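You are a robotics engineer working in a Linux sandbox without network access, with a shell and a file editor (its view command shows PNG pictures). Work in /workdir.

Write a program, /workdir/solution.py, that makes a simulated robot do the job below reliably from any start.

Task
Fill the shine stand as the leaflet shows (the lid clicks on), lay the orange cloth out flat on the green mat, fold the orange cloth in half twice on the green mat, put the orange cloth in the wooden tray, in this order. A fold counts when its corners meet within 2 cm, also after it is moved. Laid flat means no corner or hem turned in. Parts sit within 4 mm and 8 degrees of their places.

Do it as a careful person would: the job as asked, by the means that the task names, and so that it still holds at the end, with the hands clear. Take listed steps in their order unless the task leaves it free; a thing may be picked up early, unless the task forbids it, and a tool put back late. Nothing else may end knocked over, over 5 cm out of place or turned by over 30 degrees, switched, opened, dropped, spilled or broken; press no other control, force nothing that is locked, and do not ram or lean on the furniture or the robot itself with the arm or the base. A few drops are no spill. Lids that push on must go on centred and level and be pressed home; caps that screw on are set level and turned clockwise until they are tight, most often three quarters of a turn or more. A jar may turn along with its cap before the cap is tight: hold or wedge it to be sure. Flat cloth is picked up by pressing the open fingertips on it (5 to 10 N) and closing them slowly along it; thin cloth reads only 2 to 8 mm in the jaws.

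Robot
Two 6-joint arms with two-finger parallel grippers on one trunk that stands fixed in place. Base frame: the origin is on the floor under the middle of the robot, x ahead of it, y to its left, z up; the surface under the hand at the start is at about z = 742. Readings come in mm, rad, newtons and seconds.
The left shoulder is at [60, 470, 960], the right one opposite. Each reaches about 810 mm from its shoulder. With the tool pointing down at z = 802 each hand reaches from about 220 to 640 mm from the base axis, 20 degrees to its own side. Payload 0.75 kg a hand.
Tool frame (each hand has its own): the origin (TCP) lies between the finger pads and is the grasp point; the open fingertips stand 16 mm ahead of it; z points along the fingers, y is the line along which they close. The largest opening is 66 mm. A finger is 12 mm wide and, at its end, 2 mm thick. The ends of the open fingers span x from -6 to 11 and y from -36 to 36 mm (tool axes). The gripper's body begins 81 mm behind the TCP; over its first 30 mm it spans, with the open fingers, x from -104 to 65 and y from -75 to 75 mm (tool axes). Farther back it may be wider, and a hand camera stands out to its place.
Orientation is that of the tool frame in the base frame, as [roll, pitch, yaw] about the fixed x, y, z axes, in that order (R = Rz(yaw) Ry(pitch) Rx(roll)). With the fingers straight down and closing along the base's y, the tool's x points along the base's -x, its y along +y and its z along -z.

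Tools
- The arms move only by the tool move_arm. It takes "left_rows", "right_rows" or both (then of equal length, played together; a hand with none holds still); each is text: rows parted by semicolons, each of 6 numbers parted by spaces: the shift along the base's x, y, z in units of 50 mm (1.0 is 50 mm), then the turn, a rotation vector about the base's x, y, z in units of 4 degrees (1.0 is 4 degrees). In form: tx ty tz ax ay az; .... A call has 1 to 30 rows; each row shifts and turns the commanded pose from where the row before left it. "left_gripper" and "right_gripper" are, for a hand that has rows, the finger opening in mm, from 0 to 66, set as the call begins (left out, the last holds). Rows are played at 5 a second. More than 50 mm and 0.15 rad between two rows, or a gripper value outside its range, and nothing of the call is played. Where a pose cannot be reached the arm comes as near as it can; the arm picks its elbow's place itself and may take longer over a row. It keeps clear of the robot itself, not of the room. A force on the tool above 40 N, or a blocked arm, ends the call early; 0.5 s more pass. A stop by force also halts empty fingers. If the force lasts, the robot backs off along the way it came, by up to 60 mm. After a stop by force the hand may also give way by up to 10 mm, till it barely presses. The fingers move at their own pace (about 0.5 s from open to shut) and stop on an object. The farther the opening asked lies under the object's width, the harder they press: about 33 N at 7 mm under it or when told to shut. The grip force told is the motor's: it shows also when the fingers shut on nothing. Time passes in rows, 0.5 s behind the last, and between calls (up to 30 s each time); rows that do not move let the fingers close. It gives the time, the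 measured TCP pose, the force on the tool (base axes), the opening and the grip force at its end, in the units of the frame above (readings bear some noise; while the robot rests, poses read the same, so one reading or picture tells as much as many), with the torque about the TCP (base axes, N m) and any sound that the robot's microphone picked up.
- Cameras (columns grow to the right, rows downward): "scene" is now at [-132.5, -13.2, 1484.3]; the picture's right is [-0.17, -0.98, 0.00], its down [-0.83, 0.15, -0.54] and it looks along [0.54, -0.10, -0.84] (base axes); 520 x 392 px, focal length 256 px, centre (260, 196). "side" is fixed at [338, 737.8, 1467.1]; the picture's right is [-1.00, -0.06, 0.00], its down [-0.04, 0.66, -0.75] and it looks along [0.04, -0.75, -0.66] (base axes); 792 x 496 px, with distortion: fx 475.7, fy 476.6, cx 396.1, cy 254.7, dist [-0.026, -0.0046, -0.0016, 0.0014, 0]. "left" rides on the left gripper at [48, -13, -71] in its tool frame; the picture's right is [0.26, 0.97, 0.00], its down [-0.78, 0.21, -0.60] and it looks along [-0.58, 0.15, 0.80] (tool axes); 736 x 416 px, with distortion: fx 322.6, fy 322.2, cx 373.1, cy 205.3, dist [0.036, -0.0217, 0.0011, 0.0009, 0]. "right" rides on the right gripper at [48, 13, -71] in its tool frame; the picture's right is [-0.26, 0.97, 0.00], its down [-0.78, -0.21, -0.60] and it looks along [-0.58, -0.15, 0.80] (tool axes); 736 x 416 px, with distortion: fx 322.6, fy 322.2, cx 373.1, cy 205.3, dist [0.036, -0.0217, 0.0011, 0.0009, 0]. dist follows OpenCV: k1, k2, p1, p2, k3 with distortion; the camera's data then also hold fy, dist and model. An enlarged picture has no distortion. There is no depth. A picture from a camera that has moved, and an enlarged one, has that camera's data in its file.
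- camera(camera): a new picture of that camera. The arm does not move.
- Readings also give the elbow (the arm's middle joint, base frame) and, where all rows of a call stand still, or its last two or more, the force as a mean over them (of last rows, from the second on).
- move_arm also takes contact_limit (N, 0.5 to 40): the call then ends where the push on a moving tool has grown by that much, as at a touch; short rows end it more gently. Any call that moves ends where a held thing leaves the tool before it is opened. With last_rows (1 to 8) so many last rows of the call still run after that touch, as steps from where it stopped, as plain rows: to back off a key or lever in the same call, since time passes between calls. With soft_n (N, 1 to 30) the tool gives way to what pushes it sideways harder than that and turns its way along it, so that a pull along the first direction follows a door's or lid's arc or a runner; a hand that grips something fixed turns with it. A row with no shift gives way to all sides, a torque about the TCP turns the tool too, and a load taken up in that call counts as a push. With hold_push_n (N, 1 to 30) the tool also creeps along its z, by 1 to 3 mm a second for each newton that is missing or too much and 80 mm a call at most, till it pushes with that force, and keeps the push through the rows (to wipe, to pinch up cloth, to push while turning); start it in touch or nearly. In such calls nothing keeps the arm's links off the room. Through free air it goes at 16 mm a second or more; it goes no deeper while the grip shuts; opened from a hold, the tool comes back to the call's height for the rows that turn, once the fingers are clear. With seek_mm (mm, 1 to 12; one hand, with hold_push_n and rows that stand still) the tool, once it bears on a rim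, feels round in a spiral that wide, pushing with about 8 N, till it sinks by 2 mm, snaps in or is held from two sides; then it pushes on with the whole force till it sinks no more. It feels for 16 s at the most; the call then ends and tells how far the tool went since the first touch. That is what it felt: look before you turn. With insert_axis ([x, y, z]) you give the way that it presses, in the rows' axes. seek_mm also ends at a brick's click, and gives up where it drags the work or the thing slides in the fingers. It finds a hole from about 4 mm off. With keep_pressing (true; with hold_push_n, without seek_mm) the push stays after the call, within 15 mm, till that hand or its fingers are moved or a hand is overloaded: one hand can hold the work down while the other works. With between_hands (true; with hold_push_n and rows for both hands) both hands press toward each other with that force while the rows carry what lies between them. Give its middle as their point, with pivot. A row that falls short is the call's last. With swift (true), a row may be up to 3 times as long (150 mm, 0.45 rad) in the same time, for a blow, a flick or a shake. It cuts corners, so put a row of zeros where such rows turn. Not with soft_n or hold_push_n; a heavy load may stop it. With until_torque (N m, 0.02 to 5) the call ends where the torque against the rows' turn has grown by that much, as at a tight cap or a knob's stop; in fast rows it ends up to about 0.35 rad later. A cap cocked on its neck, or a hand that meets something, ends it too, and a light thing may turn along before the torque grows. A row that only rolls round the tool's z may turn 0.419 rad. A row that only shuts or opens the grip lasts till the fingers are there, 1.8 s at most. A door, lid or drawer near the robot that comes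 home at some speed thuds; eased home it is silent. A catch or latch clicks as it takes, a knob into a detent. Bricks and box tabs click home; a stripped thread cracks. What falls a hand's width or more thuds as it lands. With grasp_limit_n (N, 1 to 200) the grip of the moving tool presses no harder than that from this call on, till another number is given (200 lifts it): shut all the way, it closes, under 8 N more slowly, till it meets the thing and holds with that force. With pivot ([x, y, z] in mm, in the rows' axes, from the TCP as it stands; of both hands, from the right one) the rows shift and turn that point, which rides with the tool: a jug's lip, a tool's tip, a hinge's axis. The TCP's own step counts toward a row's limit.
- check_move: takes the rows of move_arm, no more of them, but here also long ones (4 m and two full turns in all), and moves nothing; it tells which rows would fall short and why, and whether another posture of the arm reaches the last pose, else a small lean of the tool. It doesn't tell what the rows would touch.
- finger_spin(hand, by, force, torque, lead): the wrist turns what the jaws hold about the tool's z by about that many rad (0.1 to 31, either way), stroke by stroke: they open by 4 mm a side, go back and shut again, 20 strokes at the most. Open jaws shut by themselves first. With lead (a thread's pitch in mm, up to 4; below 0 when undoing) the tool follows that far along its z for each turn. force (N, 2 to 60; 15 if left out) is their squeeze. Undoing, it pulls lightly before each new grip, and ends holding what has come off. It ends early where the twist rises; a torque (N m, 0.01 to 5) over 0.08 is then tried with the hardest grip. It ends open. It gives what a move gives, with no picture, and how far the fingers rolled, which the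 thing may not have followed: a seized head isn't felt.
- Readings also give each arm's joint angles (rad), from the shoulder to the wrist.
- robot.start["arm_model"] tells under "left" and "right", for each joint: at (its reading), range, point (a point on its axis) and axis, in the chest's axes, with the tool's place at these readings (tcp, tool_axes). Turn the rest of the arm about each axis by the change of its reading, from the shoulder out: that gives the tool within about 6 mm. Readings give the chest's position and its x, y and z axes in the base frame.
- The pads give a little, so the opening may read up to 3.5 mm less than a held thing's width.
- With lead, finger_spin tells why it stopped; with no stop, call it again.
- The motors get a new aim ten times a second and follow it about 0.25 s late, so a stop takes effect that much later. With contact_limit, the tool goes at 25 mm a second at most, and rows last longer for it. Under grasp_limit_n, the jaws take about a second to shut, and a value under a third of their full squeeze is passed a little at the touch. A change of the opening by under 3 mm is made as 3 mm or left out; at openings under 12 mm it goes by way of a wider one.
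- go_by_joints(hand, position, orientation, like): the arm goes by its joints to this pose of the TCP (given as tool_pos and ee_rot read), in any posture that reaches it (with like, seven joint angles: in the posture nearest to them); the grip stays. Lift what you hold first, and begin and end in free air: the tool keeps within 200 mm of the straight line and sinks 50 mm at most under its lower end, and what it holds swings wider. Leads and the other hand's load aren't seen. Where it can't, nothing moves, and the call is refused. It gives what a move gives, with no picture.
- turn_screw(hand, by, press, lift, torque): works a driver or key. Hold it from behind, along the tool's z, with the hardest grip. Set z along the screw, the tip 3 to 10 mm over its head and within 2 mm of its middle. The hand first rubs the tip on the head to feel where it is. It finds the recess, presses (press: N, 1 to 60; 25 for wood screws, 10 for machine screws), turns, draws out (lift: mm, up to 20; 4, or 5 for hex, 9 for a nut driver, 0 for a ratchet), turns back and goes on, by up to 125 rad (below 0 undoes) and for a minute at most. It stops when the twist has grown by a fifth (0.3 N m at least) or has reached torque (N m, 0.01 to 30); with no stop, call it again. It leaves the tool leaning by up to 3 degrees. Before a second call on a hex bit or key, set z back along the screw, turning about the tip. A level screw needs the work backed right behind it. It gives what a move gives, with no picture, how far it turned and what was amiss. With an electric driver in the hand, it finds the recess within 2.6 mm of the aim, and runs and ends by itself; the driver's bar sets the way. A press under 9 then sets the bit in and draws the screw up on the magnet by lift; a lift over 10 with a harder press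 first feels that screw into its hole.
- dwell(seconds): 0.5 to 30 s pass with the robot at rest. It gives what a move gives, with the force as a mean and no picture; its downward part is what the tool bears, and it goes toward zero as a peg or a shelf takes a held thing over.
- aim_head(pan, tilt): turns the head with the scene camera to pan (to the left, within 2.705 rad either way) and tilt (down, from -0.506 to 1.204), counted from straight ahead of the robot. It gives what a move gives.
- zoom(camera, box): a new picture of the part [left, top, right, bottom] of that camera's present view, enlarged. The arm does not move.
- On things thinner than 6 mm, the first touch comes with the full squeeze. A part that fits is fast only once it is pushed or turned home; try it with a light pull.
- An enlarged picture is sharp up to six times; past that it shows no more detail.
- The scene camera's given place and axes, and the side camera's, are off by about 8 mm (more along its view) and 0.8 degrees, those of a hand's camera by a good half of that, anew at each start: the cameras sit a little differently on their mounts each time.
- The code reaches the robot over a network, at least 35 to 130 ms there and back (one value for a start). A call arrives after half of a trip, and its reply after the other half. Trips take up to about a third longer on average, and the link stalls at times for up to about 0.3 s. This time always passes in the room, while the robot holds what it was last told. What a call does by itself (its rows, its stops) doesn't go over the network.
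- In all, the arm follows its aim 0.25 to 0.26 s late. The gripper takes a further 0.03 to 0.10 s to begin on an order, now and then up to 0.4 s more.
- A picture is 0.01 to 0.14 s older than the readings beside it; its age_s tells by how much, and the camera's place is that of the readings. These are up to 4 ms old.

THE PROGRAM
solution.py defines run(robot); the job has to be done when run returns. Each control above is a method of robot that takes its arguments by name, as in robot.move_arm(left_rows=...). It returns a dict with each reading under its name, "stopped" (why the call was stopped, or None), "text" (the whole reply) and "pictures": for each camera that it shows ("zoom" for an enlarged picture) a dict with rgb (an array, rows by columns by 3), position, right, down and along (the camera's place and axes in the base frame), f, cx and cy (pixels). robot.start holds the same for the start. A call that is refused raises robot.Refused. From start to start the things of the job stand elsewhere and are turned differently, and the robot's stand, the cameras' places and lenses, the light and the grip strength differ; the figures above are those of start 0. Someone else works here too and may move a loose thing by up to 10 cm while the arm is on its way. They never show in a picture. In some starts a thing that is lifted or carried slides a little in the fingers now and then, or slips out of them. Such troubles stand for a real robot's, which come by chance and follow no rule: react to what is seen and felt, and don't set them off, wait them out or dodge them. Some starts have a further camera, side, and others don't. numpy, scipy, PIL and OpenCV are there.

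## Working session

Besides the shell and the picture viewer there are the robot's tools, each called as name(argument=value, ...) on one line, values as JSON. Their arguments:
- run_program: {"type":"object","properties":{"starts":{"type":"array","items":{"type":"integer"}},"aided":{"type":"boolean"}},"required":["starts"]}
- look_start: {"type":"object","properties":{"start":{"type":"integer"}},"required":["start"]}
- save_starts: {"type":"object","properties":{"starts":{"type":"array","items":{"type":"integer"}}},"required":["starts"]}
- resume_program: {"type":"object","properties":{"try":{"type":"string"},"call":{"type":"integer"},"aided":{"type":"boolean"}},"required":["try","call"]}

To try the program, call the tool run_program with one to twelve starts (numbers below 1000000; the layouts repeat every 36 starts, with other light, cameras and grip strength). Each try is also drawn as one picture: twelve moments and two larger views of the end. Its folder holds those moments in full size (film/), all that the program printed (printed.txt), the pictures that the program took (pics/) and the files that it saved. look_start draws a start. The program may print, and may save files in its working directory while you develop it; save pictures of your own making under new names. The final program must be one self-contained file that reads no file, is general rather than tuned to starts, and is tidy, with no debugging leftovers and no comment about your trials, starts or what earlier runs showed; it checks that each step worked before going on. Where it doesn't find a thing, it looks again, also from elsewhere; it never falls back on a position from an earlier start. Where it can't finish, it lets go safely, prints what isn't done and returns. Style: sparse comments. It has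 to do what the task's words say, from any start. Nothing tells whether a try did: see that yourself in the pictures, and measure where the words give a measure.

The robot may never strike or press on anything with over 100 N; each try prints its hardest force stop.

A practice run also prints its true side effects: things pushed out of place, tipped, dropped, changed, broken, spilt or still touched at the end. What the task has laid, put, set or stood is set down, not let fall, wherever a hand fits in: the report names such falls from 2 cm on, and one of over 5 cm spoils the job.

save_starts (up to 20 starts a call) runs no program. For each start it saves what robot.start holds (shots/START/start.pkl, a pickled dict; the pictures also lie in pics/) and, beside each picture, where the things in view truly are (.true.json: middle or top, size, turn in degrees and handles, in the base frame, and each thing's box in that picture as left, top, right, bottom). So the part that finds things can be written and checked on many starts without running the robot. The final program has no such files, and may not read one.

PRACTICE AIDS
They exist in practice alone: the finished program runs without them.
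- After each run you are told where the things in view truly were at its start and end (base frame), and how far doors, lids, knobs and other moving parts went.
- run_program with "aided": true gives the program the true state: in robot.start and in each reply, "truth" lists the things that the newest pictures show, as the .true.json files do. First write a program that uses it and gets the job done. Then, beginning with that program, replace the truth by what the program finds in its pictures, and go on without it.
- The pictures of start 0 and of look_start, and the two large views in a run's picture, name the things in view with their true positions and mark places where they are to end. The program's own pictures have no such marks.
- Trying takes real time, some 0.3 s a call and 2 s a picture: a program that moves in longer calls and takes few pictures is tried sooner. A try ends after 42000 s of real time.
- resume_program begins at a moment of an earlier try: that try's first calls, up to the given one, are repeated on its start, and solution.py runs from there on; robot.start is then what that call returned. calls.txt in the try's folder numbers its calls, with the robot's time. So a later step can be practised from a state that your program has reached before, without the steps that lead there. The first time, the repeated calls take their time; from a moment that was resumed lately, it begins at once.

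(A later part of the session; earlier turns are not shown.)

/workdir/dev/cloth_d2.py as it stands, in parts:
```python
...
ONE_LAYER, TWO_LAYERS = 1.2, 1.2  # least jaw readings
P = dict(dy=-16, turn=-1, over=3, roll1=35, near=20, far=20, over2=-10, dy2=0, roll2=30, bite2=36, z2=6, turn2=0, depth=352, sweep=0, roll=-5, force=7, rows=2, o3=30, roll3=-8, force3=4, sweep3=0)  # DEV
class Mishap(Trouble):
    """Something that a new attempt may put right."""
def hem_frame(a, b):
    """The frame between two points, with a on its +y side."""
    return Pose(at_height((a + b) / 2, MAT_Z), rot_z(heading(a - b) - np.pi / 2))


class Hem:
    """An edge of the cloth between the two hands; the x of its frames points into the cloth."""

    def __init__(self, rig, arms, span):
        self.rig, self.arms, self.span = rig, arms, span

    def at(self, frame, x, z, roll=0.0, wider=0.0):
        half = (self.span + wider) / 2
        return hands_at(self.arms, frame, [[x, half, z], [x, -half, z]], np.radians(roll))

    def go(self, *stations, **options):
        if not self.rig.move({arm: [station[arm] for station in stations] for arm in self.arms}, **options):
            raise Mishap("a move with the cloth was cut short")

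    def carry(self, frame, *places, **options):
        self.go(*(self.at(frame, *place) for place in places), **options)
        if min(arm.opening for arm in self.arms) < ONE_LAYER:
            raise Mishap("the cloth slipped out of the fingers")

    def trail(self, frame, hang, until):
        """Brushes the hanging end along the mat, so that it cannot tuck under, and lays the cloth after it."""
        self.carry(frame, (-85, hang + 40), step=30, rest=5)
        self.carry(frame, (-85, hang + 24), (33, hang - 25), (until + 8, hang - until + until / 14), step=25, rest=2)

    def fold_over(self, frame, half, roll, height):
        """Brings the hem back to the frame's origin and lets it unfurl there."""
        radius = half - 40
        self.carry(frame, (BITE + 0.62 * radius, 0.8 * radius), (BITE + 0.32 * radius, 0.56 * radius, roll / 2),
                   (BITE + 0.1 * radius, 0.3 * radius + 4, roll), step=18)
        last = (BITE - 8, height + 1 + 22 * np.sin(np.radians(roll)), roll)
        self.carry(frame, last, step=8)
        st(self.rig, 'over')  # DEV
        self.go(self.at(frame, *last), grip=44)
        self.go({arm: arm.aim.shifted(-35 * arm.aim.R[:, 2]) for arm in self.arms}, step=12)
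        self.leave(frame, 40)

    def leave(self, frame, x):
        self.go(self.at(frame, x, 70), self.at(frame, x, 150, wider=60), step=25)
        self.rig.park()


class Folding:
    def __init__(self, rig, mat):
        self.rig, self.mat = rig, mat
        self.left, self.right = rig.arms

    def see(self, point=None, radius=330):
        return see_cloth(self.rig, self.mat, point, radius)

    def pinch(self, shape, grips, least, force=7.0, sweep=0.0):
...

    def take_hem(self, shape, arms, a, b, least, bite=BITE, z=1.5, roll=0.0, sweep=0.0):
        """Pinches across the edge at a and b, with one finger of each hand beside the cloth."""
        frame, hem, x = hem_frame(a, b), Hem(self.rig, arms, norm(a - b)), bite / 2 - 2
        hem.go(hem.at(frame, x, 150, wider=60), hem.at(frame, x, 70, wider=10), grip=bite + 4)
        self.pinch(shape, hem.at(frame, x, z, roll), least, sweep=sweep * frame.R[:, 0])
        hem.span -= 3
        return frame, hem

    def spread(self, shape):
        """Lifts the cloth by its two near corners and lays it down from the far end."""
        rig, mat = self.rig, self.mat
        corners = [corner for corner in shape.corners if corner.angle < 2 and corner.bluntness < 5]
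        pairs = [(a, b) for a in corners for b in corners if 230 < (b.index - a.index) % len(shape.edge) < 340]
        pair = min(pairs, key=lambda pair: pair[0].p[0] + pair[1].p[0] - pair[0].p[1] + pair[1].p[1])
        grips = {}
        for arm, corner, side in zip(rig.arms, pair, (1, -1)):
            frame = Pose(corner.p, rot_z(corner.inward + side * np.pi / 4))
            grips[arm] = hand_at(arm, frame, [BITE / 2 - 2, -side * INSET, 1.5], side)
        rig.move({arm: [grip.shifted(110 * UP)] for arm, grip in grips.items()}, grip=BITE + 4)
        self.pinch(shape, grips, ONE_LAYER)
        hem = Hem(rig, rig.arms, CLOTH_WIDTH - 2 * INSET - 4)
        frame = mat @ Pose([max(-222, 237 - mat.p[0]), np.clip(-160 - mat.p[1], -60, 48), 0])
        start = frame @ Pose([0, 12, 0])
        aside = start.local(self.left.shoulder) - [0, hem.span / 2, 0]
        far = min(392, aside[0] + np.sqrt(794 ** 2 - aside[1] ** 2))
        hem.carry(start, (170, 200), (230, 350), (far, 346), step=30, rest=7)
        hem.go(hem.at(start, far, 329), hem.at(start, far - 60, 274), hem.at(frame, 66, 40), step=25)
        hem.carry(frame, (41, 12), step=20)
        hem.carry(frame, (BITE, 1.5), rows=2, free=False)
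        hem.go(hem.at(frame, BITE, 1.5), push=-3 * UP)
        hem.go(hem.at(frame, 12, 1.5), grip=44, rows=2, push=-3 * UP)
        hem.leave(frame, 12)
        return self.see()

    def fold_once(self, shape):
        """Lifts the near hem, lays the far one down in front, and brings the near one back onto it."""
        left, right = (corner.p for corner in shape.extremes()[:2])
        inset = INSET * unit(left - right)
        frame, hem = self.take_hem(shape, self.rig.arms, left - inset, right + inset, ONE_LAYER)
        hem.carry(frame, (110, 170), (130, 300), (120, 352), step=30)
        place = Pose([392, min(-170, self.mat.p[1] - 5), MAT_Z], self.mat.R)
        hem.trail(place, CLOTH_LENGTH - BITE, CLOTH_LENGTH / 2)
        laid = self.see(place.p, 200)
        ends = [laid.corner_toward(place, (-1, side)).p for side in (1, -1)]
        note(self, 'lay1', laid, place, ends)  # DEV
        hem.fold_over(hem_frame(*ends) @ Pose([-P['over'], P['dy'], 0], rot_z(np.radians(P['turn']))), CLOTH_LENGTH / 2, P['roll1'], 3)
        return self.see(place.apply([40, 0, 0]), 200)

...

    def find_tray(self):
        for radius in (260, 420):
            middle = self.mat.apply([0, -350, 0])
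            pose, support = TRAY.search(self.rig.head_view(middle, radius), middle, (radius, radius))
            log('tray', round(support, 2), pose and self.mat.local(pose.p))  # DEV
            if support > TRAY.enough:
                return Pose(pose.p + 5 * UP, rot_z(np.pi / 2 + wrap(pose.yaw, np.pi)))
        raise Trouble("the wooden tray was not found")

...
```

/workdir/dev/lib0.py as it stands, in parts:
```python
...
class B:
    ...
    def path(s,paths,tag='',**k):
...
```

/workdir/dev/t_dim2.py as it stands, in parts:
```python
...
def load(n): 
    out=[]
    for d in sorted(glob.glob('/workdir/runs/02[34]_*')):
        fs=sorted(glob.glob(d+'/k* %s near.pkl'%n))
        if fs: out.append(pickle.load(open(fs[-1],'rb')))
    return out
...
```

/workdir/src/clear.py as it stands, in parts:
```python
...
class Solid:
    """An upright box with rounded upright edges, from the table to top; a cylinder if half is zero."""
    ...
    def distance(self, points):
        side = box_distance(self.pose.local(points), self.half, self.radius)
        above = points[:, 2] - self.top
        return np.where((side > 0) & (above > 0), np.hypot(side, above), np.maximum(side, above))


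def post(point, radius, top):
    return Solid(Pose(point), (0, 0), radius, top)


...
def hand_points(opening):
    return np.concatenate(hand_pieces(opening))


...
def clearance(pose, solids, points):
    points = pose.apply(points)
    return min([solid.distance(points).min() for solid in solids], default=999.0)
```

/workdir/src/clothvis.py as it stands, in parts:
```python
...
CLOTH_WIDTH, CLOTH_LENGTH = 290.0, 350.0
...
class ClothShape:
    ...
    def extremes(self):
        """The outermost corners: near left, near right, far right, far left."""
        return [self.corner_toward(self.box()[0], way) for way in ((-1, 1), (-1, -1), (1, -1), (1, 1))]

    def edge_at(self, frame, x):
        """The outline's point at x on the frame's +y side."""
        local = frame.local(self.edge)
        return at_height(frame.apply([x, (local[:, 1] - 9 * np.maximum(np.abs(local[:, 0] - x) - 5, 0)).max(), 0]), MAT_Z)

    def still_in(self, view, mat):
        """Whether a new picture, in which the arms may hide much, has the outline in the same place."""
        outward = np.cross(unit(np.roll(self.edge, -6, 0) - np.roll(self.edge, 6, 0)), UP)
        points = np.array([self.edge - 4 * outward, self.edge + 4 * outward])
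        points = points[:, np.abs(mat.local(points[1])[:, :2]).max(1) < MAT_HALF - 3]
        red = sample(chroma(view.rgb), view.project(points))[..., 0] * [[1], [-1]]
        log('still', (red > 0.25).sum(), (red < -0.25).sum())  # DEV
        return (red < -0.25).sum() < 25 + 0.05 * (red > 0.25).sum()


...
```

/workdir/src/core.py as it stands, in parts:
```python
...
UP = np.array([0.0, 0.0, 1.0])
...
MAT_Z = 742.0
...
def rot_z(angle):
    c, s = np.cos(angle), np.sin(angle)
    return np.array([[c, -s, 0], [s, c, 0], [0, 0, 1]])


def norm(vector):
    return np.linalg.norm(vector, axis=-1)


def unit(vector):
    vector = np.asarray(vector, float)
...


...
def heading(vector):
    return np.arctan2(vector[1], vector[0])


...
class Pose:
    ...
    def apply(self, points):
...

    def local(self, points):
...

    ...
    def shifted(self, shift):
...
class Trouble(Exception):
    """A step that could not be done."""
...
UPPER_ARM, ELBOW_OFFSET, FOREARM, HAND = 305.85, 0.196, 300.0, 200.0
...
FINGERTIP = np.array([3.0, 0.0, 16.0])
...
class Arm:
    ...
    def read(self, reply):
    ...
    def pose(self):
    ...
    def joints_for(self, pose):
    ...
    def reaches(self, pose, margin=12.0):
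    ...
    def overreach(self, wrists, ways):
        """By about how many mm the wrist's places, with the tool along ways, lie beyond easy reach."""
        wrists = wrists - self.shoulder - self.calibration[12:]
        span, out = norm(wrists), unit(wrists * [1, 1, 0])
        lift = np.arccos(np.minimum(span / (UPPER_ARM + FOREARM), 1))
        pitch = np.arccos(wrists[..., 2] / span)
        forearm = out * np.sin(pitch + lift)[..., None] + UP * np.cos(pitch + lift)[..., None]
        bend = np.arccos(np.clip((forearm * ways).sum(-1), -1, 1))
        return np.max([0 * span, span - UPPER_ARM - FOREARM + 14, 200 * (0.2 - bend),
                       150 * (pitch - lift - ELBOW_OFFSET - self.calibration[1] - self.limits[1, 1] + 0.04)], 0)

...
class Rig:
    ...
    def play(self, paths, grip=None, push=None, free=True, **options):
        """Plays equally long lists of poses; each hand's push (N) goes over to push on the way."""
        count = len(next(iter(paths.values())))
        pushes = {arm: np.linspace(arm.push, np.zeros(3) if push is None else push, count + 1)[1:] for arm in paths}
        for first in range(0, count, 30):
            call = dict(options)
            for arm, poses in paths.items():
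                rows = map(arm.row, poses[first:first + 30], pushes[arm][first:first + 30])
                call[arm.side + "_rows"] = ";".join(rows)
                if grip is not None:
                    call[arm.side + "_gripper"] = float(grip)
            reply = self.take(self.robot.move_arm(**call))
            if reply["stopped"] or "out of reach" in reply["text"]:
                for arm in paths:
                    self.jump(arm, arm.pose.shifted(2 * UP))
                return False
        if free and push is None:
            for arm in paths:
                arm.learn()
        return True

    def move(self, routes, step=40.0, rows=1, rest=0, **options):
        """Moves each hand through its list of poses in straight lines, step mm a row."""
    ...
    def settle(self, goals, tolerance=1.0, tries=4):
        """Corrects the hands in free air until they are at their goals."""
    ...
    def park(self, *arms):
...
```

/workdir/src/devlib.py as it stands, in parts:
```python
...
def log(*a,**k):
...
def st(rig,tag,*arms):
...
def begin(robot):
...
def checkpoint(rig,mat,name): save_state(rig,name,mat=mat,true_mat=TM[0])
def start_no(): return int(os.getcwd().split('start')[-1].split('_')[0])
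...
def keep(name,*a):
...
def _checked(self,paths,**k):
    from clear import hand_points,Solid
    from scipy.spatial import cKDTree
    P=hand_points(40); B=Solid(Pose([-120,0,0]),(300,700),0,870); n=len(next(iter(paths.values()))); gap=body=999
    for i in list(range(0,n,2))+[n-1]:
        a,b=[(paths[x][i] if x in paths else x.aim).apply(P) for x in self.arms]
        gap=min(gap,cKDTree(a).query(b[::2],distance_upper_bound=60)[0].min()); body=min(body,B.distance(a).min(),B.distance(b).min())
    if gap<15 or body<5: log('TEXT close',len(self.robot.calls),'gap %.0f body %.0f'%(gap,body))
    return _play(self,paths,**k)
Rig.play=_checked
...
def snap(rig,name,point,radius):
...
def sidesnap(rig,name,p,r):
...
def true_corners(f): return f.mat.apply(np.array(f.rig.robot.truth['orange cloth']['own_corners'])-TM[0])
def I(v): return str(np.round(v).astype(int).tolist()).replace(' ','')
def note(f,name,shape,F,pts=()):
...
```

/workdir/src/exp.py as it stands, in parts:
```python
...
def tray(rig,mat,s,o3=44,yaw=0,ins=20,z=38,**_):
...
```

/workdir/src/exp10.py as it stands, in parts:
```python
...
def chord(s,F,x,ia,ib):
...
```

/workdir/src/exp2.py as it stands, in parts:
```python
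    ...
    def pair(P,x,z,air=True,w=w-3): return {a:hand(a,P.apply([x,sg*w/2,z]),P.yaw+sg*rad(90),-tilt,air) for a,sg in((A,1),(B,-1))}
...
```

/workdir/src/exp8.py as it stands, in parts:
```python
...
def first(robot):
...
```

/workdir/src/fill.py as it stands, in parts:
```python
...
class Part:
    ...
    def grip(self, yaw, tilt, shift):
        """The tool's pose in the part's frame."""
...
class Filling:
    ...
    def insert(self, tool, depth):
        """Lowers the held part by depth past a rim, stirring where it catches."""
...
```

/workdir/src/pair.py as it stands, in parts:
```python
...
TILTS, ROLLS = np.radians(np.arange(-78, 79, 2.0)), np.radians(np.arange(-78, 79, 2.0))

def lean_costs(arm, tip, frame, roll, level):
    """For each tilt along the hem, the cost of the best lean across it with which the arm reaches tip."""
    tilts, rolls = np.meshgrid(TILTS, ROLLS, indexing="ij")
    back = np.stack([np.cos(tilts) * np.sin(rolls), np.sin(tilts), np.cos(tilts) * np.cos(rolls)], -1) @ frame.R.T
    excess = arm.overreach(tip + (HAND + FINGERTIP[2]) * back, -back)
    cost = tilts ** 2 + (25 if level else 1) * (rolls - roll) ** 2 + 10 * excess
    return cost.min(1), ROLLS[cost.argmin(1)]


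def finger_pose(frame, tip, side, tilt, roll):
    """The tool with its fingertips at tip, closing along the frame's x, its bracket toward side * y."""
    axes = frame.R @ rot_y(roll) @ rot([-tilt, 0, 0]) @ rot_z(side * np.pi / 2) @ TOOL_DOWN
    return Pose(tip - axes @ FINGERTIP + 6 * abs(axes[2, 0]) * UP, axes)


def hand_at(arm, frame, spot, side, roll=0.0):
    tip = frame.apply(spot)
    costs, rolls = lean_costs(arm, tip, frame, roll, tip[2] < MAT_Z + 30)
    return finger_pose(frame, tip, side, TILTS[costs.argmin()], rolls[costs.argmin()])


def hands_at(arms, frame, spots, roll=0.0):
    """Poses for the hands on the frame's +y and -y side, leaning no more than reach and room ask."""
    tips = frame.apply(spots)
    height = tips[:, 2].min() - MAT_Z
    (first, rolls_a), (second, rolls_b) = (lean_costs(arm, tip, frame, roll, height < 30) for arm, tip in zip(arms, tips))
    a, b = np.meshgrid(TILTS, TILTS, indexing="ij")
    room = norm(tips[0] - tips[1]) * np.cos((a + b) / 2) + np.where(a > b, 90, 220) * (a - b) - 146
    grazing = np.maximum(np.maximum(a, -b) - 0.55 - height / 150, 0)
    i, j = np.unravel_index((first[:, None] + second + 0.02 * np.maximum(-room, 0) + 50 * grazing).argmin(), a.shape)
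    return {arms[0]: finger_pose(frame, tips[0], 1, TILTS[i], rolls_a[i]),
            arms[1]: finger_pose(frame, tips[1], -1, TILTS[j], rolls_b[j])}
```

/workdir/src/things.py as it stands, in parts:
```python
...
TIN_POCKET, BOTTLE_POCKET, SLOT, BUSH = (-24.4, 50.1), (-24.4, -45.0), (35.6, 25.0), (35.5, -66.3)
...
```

```bash
cd /workdir && sed -n 36,50p src/fill.py && cat > dev/reach1.py <<'EOF'
import sys,pickle; sys.path.insert(0,'/workdir/src')
from pair import *
from things import *
np.set_printoptions(precision=0,suppress=True,linewidth=200)
rig,ex=pickle.load(open('/workdir/cache/12.pkl','rb')); L,R=rig.arms
print('limits',np.degrees(L.limits).T)
for a in rig.arms: a.calibration=np.zeros(15)
def solids(mat):
    S=mat@Pose([25.5,325,0])
    return [Solid(S,(65,90),0,758),post(S.apply([*BOTTLE_POCKET,0]),16,818),post(S.apply([*BUSH,0]),13,854),post(S.apply([*TIN_POCKET,0]),27,782),Solid(S@Pose([*SLOT,0]),(17,55),0,780)]
Pn=hand_points(40)
for m in ((545,-200),(495,-200),(545,-150),(495,-150),(445,-150),(545,-100),(495,-100)):
  mat=Pose([*m,742])
  for cy,yaw in ((0,2),(25,2),(45,2),(60,2),(45,8),(30,14)):
    cx=max(-215+175*np.cos(np.radians(yaw))+145*np.sin(np.radians(yaw)),432-m[0])
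    F=mat@Pose([cx,cy,0],rot_z(np.radians(yaw))); tip=F.apply([0,133,1.5]); out=[]
    for side in (1,-1):
        for t in range(0,50):
            p=finger_pose(F,tip,side,np.radians(t),0)
            if L.reaches(p,18): break
        q=np.degrees(L.joints_for(p)); out.append('t%d q2 %d clr %.0f'%(t,q[1],clearance(p,solids(mat),Pn)))
    print(m,cy,yaw,tip[:2],out)
EOF
python3 dev/reach1.py
```

```text
class Filling:
    def __init__(self, rig, mat):
        self.rig, self.mat, self.arm = rig, mat, rig.left
        self.tin = Part(TIN, 52, 13, TIN_POCKET, POCKET_FLOOR, STAND_TOP)
        self.lid = Part(LID, 54, 2, TIN_POCKET, POCKET_FLOOR + LID_SEAT, POCKET_FLOOR + TIN.height)
        self.brush = Part(BRUSH, 34, 15, SLOT, POCKET_FLOOR, STAND_TOP)
        self.bottle = Part(BOTTLE, 31, 28, BOTTLE_POCKET, POCKET_FLOOR, STAND_TOP)
        self.dauber = Part(DAUBER, 24, 82, BUSH, POCKET_FLOOR, BUSH_TOP, foot=TABLE_Z + 4)
        self.parts = [self.tin, self.lid, self.brush, self.bottle, self.dauber]
        self.middle = mat.apply([-40, 340, 0])
        self.stand, self.fixed = None, [ROBOT_BASE]

    def solids(self, but=None):
        return self.fixed + [part.solid for part in self.parts if part is not but and part.pose]

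limits [[-175. -104.    2. -175. -105. -175.]
 [ 175.   70.  178.  175.  126.  175.]]
(545, -200) 0 2 [505. -67.] ['t44 q2 70 clr -19', 't46 q2 70 clr 4']
(545, -200) 25 2 [505. -42.] ['t35 q2 68 clr 4', 't37 q2 68 clr 1']
(545, -200) 45 2 [505. -22.] ['t29 q2 66 clr 1', 't30 q2 67 clr -2']
(545, -200) 60 2 [505.  -7.] ['t24 q2 66 clr -3', 't26 q2 66 clr -2']
(545, -200) 45 8 [505. -23.] ['t26 q2 66 clr 4', 't28 q2 66 clr 9']
(545, -200) 30 14 [503. -41.] ['t28 q2 66 clr 6', 't29 q2 66 clr 16']
(495, -200) 0 2 [455. -67.] ['t27 q2 66 clr 6', 't29 q2 66 clr 25']
(495, -200) 25 2 [455. -42.] ['t20 q2 65 clr 5', 't22 q2 65 clr 13']
(495, -200) 45 2 [455. -22.] ['t15 q2 64 clr 4', 't16 q2 65 clr 6']
(495, -200) 60 2 [455.  -7.] ['t11 q2 64 clr 9', 't12 q2 64 clr 0']
(495, -200) 45 8 [455. -23.] ['t14 q2 64 clr 15', 't15 q2 65 clr 13']
(495, -200) 30 14 [453. -41.] ['t16 q2 65 clr 27', 't18 q2 65 clr 30']
(545, -150) 0 2 [505. -17.] ['t27 q2 66 clr 6', 't29 q2 66 clr 25']
(545, -150) 25 2 [505.   8.] ['t20 q2 65 clr 5', 't22 q2 65 clr 13']
(545, -150) 45 2 [505.  28.] ['t15 q2 64 clr 4', 't16 q2 65 clr 6']
(545, -150) 60 2 [505.  43.] ['t11 q2 64 clr 9', 't12 q2 65 clr 0']
(545, -150) 45 8 [505.  27.] ['t14 q2 64 clr 15', 't15 q2 65 clr 13']
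(545, -150) 30 14 [503.   9.] ['t16 q2 64 clr 27', 't17 q2 65 clr 30']
(495, -150) 0 2 [455. -17.] ['t13 q2 65 clr 10', 't15 q2 64 clr 47']
(495, -150) 25 2 [455.   8.] ['t7 q2 64 clr 10', 't8 q2 64 clr 35']
(495, -150) 45 2 [455.  28.] ['t2 q2 63 clr 20', 't3 q2 64 clr 23']
(495, -150) 60 2 [455.  43.] ['t0 q2 62 clr 21', 't0 q2 63 clr 12']
(495, -150) 45 8 [455.  27.] ['t2 q2 63 clr 25', 't3 q2 64 clr 25']
(495, -150) 30 14 [453.   9.] ['t5 q2 64 clr 34', 't7 q2 63 clr 39']
(445, -150) 0 2 [427. -17.] ['t7 q2 64 clr 11', 't9 q2 64 clr 56']
(445, -150) 25 2 [427.   8.] ['t1 q2 63 clr 21', 't2 q2 64 clr 42']
(445, -150) 45 2 [427.  28.] ['t0 q2 59 clr 22', 't0 q2 61 clr 25']
(445, -150) 60 2 [427.  43.] ['t0 q2 56 clr 10', 't0 q2 58 clr 10']
(445, -150) 45 8 [413.  27.] ['t0 q2 57 clr 24', 't0 q2 59 clr 24']
(445, -150) 30 14 [403.   9.] ['t0 q2 59 clr 39', 't0 q2 61 clr 46']
(545, -100) 0 2 [505.  33.] ['t13 q2 65 clr 10', 't15 q2 65 clr 47']
(545, -100) 25 2 [505.  58.] ['t7 q2 64 clr 10', 't9 q2 64 clr 34']
(545, -100) 45 2 [505.  78.] ['t2 q2 64 clr 20', 't3 q2 64 clr 23']
(545, -100) 60 2 [505.  93.] ['t0 q2 62 clr 21', 't0 q2 64 clr 12']
(545, -100) 45 8 [505.  77.] ['t2 q2 64 clr 25', 't3 q2 64 clr 25']
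(545, -100) 30 14 [503.  59.] ['t5 q2 64 clr 34', 't6 q2 64 clr 40']
(495, -100) 0 2 [455.  33.] ['t0 q2 64 clr 32', 't2 q2 64 clr 67']
(495, -100) 25 2 [455.  58.] ['t0 q2 58 clr 23', 't0 q2 60 clr 45']
(495, -100) 45 2 [455.  78.] ['t0 q2 55 clr 23', 't0 q2 56 clr 26']
(495, -100) 60 2 [455.  93.] ['t0 q2 53 clr 21', 't0 q2 53 clr 12']
(495, -100) 45 8 [455.  77.] ['t0 q2 55 clr 27', 't0 q2 56 clr 28']
(495, -100) 30 14 [453.  59.] ['t0 q2 58 clr 39', 't0 q2 59 clr 46']
```

```bash
cd /workdir && grep -H "out of reach" runs/04[0-2]_*/log.txt | cut -c1-260; grep -h "out of reach" runs/0[23]*/log.txt | sed 's/TEXT [0-9]* //; s/[0-9.]\+/N/g' | cut -c1-170 | sort | uniq -c | sort -rn | head -8; grep -n "def recentre" -A14 src/calib.py; grep -n "def hand_view" -A14 src/calib.py
```

```text
runs/040_start7/log.txt:TEXT 22 right hand out of reach, approached as far as the arm can: row 2 (row 2: the arm would meet the robot's body; short by 7.0 mm and 0.0 rad)
runs/041_start10/log.txt:TEXT 32 left hand out of reach, approached as far as the arm can: row 1 (row 1: the arm can't take that pose from this posture; short by 0.0 mm and 0.052 rad)
runs/041_start11/log.txt:TEXT 47 left hand out of reach, approached as far as the arm can: row 1 (row 1: the arm is stretched; short by 0.0 mm and 0.052 rad)
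runs/041_start17/log.txt:TEXT 142 left hand out of reach, approached as far as the arm can: row 5 (row 5: joint 6 at its end (1 is at the shoulder); short by 19.0 mm and 0.052 rad)
runs/041_start17/log.txt:TEXT 142 right hand out of reach, approached as far as the arm can: row 5 (row 5: joint 6 at its end (1 is at the shoulder); short by 18.0 mm and 0.035 rad)
runs/041_start2/log.txt:TEXT 110 left hand out of reach, approached as far as the arm can: row 1 (row 1: the arm is stretched; short by 0.0 mm and 0.052 rad)
runs/041_start3/log.txt:TEXT 145 left hand out of reach, approached as far as the arm can: row 5 (row 5: joint 6 at its end (1 is at the shoulder); short by 7.0 mm and 0.017 rad)
runs/041_start3/log.txt:TEXT 145 right hand out of reach, approached as far as the arm can: row 5 (row 5: joint 6 at its end (1 is at the shoulder); short by 9.0 mm and 0.035 rad)
runs/041_start4/log.txt:TEXT 88 left hand out of reach, approached as far as the arm can: row 1 (row 1: the arm can't take that pose from this posture; short by 0.0 mm and 0.052 rad)
     53 left hand out of reach, approached as far as the arm can: row N (row N: joint N at its end (N is at the shoulder); short by N mm and N rad)
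     21 right hand out of reach, approached as far as the arm can: row N (row N: joint N at its end (N is at the shoulder); short by N mm and N rad)
     15 left hand out of reach, approached as far as the arm can: row N (row N: the arm would meet the robot's body; short by N mm and N rad)
      1 TROUBLE the brush is out of reach
209:def recentre(rig, mat):
210-    """Shifts the frame, which came from the head camera, so that the shoulders are in their places."""
211-    shift = -at_height(np.mean([arm.calibration[12:] for arm in rig.arms], 0), 0)
212-    rig.head = rig.head.placed(rig.head.pose.shifted(shift))
213-    for arm in rig.arms:
214-        arm.calibration[12:] += shift
215-        arm.aim = arm.aim.shifted(shift)
216-    return mat.shifted(shift)
133:def hand_view(rig, arm):
134-    view = View(rig.robot.camera(camera=arm.side)["pictures"][arm.side]).placed(arm.mount(arm.calibration))
135-    view.hidden = finger_mask(view, arm.opening)
136-    return view.placed(arm.camera(arm.joints, arm.calibration))
137-
138-
139-def fit_fingers(arm, views):
140-    """Places the camera on its mount by the outline of the fingers, which are dark in all views."""
141-    brightness = blur(np.percentile([view.rgb.max(2) for view in views], 70, axis=0), 0.7)
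142-    dark, light = np.percentile(brightness, [20, 70])
143-    points, tangents = finger_edges(arm.opening)
144-    for reach, ceiling in ((45, 0.4), (12, 0.6), (3, 2)):
145-        pixels, normals = views[0].placed(arm.mount(arm.calibration)).across(points, tangents)
146-        offsets = np.arange(-reach, reach + 0.1, 0.5)
147-        levels = np.minimum((profiles(brightness, pixels, normals, offsets) - dark) / (light - dark), ceiling)
```

```bash
cd /workdir && cp src/cloth.py dev/cloth_d2.py && cp src/pair.py dev/pair_old.py && mkdir -p dev/oldexp && mv src/exp*.py dev/oldexp/ && python3 - <<'EOF'
import re
s=open('src/pair.py').read()
a=s.index('def lean_costs'); b=s.index('def finger_pose')
s=s[:a]+'''def lean_costs(arm, tip, frame, side, tilt, roll):
    """For each tilt along the hem, the cost of the best lean across it with which the arm reaches tip."""
    tilts, rolls = np.meshgrid(TILTS, ROLLS, indexing="ij")
    back = np.stack([np.cos(tilts) * np.sin(rolls), np.sin(tilts), np.cos(tilts) * np.cos(rolls)], -1) @ frame.R.T
    excess = arm.overreach(tip + (HAND + FINGERTIP[2]) * back, -back)
    level = 400 if tip[2] < MAT_Z + 30 else 1
    weights = (1, level) if side % 2 else (level, 1)
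    cost = weights[0] * (tilts - tilt) ** 2 + weights[1] * (rolls - roll) ** 2 + 10 * excess
    return cost.min(1), ROLLS[cost.argmin(1)]


'''+s[b:]
s=s.replace('''"""The tool with its fingertips at tip, closing along the frame's x, its bracket toward side * y."""''','''"""The tool with its fingertips at tip and its bracket turned by side right angles from the frame's x."""''')
a=s.index('def hand_at')
s=s[:a]+'''def hand_at(arm, frame, spot, side, roll=0.0):
    tip = frame.apply(spot)
    costs, rolls = lean_costs(arm, tip, frame, side, 0.0, roll)
    return finger_pose(frame, tip, side, TILTS[costs.argmin()], rolls[costs.argmin()])


def hands_at(arms, frame, spots, roll=0.0, sides=(1, -1), tilts=(0, 0)):
    """Poses for the hands on the frame's +y and -y side, leaning no more than reach and room ask."""
    tips = frame.apply(spots)
    height = tips[:, 2].min() - MAT_Z
    (first, rolls_a), (second, rolls_b) = (lean_costs(arm, tip, frame, side, tilt, roll)
                                           for arm, tip, side, tilt in zip(arms, tips, sides, tilts))
    a, b = np.meshgrid(TILTS, TILTS, indexing="ij")
    room = norm(tips[0] - tips[1]) * np.cos((a + b) / 2) + np.where(a > b, 90, 220) * (a - b) - 146
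    room -= 45 * (sides[0] == sides[1])
    grazing = np.maximum(np.maximum(a, -b) - 0.55 - height / 150, 0)
    i, j = np.unravel_index((first[:, None] + second + 0.02 * np.maximum(-room, 0) + 50 * grazing).argmin(), a.shape)
    return {arms[0]: finger_pose(frame, tips[0], sides[0], TILTS[i], rolls_a[i]),
            arms[1]: finger_pose(frame, tips[1], sides[1], TILTS[j], rolls_b[j])}
'''
open('src/pair.py','w').write(s)
s=open('src/core.py').read()
s=s.replace("span - UPPER_ARM - FOREARM + 14","span - UPPER_ARM - FOREARM + 17")
open('src/core.py','w').write(s)

s=open('src/cloth.py').read()
s=re.sub(r"P = dict\(.*","P = dict(rot=3, shift=2.5, hem=4, tilt=0, spine=12, across=0, lean=0, sweep=0, force=9, mid=0, o3=30, roll3=-8, force3=4, sweep3=0)  # DEV",s)
a=s.index('class Hem'); b=s.index('class Folding')
s=s[:a]+'''class Hem:
    """A line of the cloth between the two hands, along the y of its frames."""

    def __init__(self, rig, arms, span, sides=(1, -1), tilts=(0, 0)):
        self.rig, self.arms, self.span, self.sides, self.tilts = rig, arms, span, sides, np.radians(tilts)

    def at(self, frame, x, z, roll=0.0, wider=0.0):
        half = (self.span + wider) / 2
        return hands_at(self.arms, frame, [[x, half, z], [x, -half, z]], np.radians(roll), self.sides, self.tilts)

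    def go(self, *stations, **options):
        if not self.rig.move({arm: [station[arm] for station in stations] for arm in self.arms}, **options):
            raise Mishap("a move with the cloth was cut short")

    def carry(self, frame, *places, **options):
        self.go(*(self.at(frame, *place) for place in places), **options)
        if min(arm.opening for arm in self.arms) < ONE_LAYER:
            raise Mishap("the cloth slipped out of the fingers")

    def lay(self, frame, hang, run_up, thickness, roll):
        """Brushes the hanging ends along the mat, so that they cannot tuck under, and lays the fold after them."""
        self.carry(frame, (-run_up, hang + 40), step=30, rest=5)
        self.carry(frame, (-run_up, hang + 22), (33, hang - 25), (hang - 32, 40 + (hang - 40) / 14), step=25, rest=2)
        snap(self.rig, 'comb%d' % thickness, frame.p, 200)  # DEV
        self.carry(frame, (hang - 14, 24, roll), (hang - 4, thickness + 7, roll), step=12)
        self.go(self.at(frame, hang - 4, thickness + 7, roll), grip=26)
        self.go(self.at(frame, hang + 34 * (self.sides[1] != 0), thickness + 8 + 30 * (self.sides[1] == 0)), step=10)
        self.leave(frame, hang + 20)

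    def leave(self, frame, x):
        self.go(self.at(frame, x, 70), self.at(frame, x, 150, wider=20), step=25)
        self.rig.park()


'''+s[b:]
a=s.index('    def take_hem'); b=s.index('    def spread')
s=s[:a]+s[b:]
s=s.replace('''        frame = mat @ Pose([max(-222, 237 - mat.p[0]), np.clip(-160 - mat.p[1], -60, 48), 0])
''','''        remote = np.interp(norm((mat.p - self.left.shoulder)[:2]), [720, 790], [0, 1])
        frame = mat @ Pose([max(-222 + 17 * remote, 247 - mat.p[0]), -3, 0], rot_z(0.17 * remote))
''').replace("794 ** 2","790 ** 2")
a=s.index('    def fold_once'); b=s.index('    def find_tray')
s=s[:a]+'''    def nip(self, hem, frame, openings, force, z, sweep=0.0):
        rig = self.rig
        hem.go(hem.at(frame, 0, 150, wider=30), hem.at(frame, 0, 60), grip=openings)
        grips = hem.at(frame, 0, z)
        hem.go({arm: grip.shifted(16 * UP) for arm, grip in grips.items()})
        rig.settle({arm: grip.shifted(14 * UP) for arm, grip in grips.items()}, 1.5, 2)
        hem.go(grips, step=5, free=False)
        hem.go(grips, rows=2, push=-force * UP)
        t = rig.reply['t']; pre = [frame.R.T @ (a.pose.apply(FINGERTIP) - grips[a].apply(FINGERTIP)) for a in hem.arms]  # DEV
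        grips[self.left] = grips[self.left].shifted(sweep * frame.R[:, 1])
        hem.go(grips, rows=2, push=-force * UP, grip=0, grasp_limit_n=200)
        log('RESULT t%.1f' % (rig.reply['t'] - t), *['%s%s o%.1f' % (a.side[0], I(p), a.opening) for a, p in zip(hem.arms, pre)])  # DEV

    def tent(self, hem, frame, height, tag):
        for _ in range(2):
            try:
                hem.carry(frame, (0, 35), (0, height), step=15, rest=1)
                break
            except Mishap:
                st(self.rig, 'RESULT stop')  # DEV
                if min(arm.opening for arm in hem.arms) < ONE_LAYER:
                    raise
        v = snap(self.rig, tag, frame.p, 230); c = true_corners(self); keep(tag, v, self.mat, frame, c, hem.span)  # DEV
        log('TR', tag, I(frame.local(c)), 'o', [round(a.opening, 1) for a in hem.arms])  # DEV

    def fold_once(self, shape):
        """Lifts the cloth by the middles of its sides and lays it down toward the robot."""
        near_left, near_right, far_right, far_left = corners = [corner.p for corner in shape.extremes()]
        way = heading(unit(near_right - far_left) + unit(near_left - far_right))
        middle = Pose(np.mean(corners, 0), rot_z(way + np.radians(P['rot'])))
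        a, b = shape.chord(middle, -P['shift'], 12, 13)
        frame, hem = hem_frame(a, b), Hem(self.rig, (self.right, self.left), norm(a - b), (1, 1))
        log('TR before', I(frame.local(true_corners(self))[:, :2]))  # DEV
        self.nip(hem, frame, 40, 9, 1.5)
        hem.span -= 3
        self.tent(hem, frame, 90, 'tent1')
        hem.carry(frame, (0, 200), step=25)
        place = self.mat @ Pose([max(-37, 480 - self.mat.p[0]), min(62, -65 - self.mat.p[1]), 0], rot_z(np.pi))
        hem.lay(place, CLOTH_LENGTH / 2 - 20, 85, 4, 10)
        return self.see(place.apply([87, 0, 0]), 200)

    def fold_again(self, shape):
        """The same across, toward the tray. The hem is taken where the lower layer shows."""
        corners = [corner.p for corner in shape.extremes()]
        middle = hem_frame(corners[3], corners[2]) @ Pose(np.zeros(3), rot_z(-np.pi / 2))
        a, b = shape.chord(middle, P['mid'], P['hem'], P['across'] / 2 - 3 if P['across'] else P['spine'])
        frame = hem_frame(a, b)
        hem = Hem(self.rig, (self.right, self.left), norm(a - b), (1, 0 if P['across'] else -1), (P['tilt'], -P['lean']))
        log('TR before', I(frame.local(true_corners(self))), 'span %.0f' % hem.span)  # DEV
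        self.nip(hem, frame, {self.right: 40, self.left: P['across'] or 40}, P['force'], 2, P['sweep'])
        frame = frame @ Pose([0, P['sweep'] / 2, 0])
        hem.span -= 2
        self.tent(hem, frame, 75, 'tent2')
        sidesnap(self.rig, 'side', frame.apply([0, 0, 30]), 170)  # DEV
        hem.carry(frame, (0, 170), step=25)
        place = self.place = self.mat @ Pose([max(-130, 400 - self.mat.p[0]), min(185, 50 - self.mat.p[1]), 0], rot_z(-np.pi / 2))
        hem.lay(place, CLOTH_WIDTH / 2 - 20, 65, 7, 0)
        return self.see(place.apply([72, 0, 0]), 150)

'''+s[b:]
open('src/cloth.py','w').write(s)

s=open('src/clothvis.py').read()
s=s.replace('''    def still_in(''','''    def chord(self, frame, x, inset, other_inset):
        """Points at x, a little inside the outline on the frame's +y and -y side."""
        turned = frame @ Pose(np.zeros(3), rot_z(np.pi))
        return self.edge_at(frame, x) - inset * frame.R[:, 1], self.edge_at(turned, -x) + other_inset * frame.R[:, 1]

    def still_in(''')
open('src/clothvis.py','w').write(s)
s=open('src/core.py').read()
s=s.replace('''call[arm.side + "_gripper"] = float(grip)''','''call[arm.side + "_gripper"] = float(grip[arm] if isinstance(grip, dict) else grip)''')
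open('src/core.py','w').write(s)
s=open('src/devlib.py').read()
s=s.replace("gap=body=999","gap=body=stand=999").replace("B.distance(b).min())\n","B.distance(b).min())\n        if VS: stand=min(stand,*[S.distance(np.r_[a,b]).min() for S in VS])\n")
s=s.replace("if gap<15 or body<5: log('TEXT close',len(self.robot.calls),'gap %.0f body %.0f'%(gap,body))","if gap<8 or body<5 or stand<15: log('TEXT close',len(self.robot.calls),'gap %.0f body %.0f stand %.0f'%(gap,body,stand))")
s+='''
VS=[]
def virtual_stand(mat):
    from things import BOTTLE_POCKET,BUSH,TIN_POCKET,SLOT
    from clear import Solid,post
    S=mat@Pose([25.5,325,0])
    VS[:]=[Solid(S,(65,90),0,758),post(S.apply([*BOTTLE_POCKET,0]),16,818),post(S.apply([*BUSH,0]),13,854),post(S.apply([*TIN_POCKET,0]),27,782),Solid(S@Pose([*SLOT,0]),(17,55),0,780)]
def again(f,step,s):
    from cloth import Mishap
    for k in range(3):
        try: return step(s)
        except Mishap as e:
            log('TROUBLE',step.__name__,e)
            if 'pinch' not in str(e) and 'moved' not in str(e): raise
            f.rig.move({a:[a.aim.shifted(-UP*15*(a.opening<15))] for a in f.rig.arms},step=10)
            f.rig.move({a:[a.aim.shifted(UP*110)] for a in f.rig.arms},grip=40,step=15); f.rig.park(); s=f.see()
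    raise Trouble('gave up')
'''
open('src/devlib.py','w').write(s)
EOF
cat > solution.py <<'EOF'
import sys; sys.path.insert(0,'/workdir/src')
from cloth import *
V={2:dict(rot=0),3:dict(rot=3,hem=6,tilt=20),1:dict(rot=6,spine=18),15:dict(rot=3),
   4:dict(rot=0,across=20),7:dict(rot=6,across=26,lean=12,sweep=6),5:dict(rot=3,across=20,hem=6,tilt=20),12:dict(rot=3,across=26,lean=12)}
def run(robot):
    P.update(V[start_no()])
    try:
        rig,mat=begin(robot); virtual_stand(mat); f=Folding(rig,mat); s=f.see()
        if start_no()==2: log('CHECK',rig.left.command.p,robot.check_move(left_rows='0 0 -5.4 0 0 0; 6.9 0 0 0 0 0'+';0.04 0 0 0 0 0'*14)['text'][:400])
        s=again(f,f.spread,s); note(f,'flat',s,mat); log('RESULT',rig.robot.truth['orange cloth']['lies_open']); checkpoint(rig,mat,'flat')
        s=f.fold_once(s); note(f,'fold1',s,mat); log('RESULT m1',spread(true_corners(f),1)); checkpoint(rig,mat,'fold1')
        s=f.fold_again(s); note(f,'fold2',s,f.place); log('RESULT m2',spread(true_corners(f),2)); checkpoint(rig,mat,'fold2')
    except Trouble as e: log('TROUBLE',e)
EOF
python3 -c "import solution"
```

```text
(no output)
```

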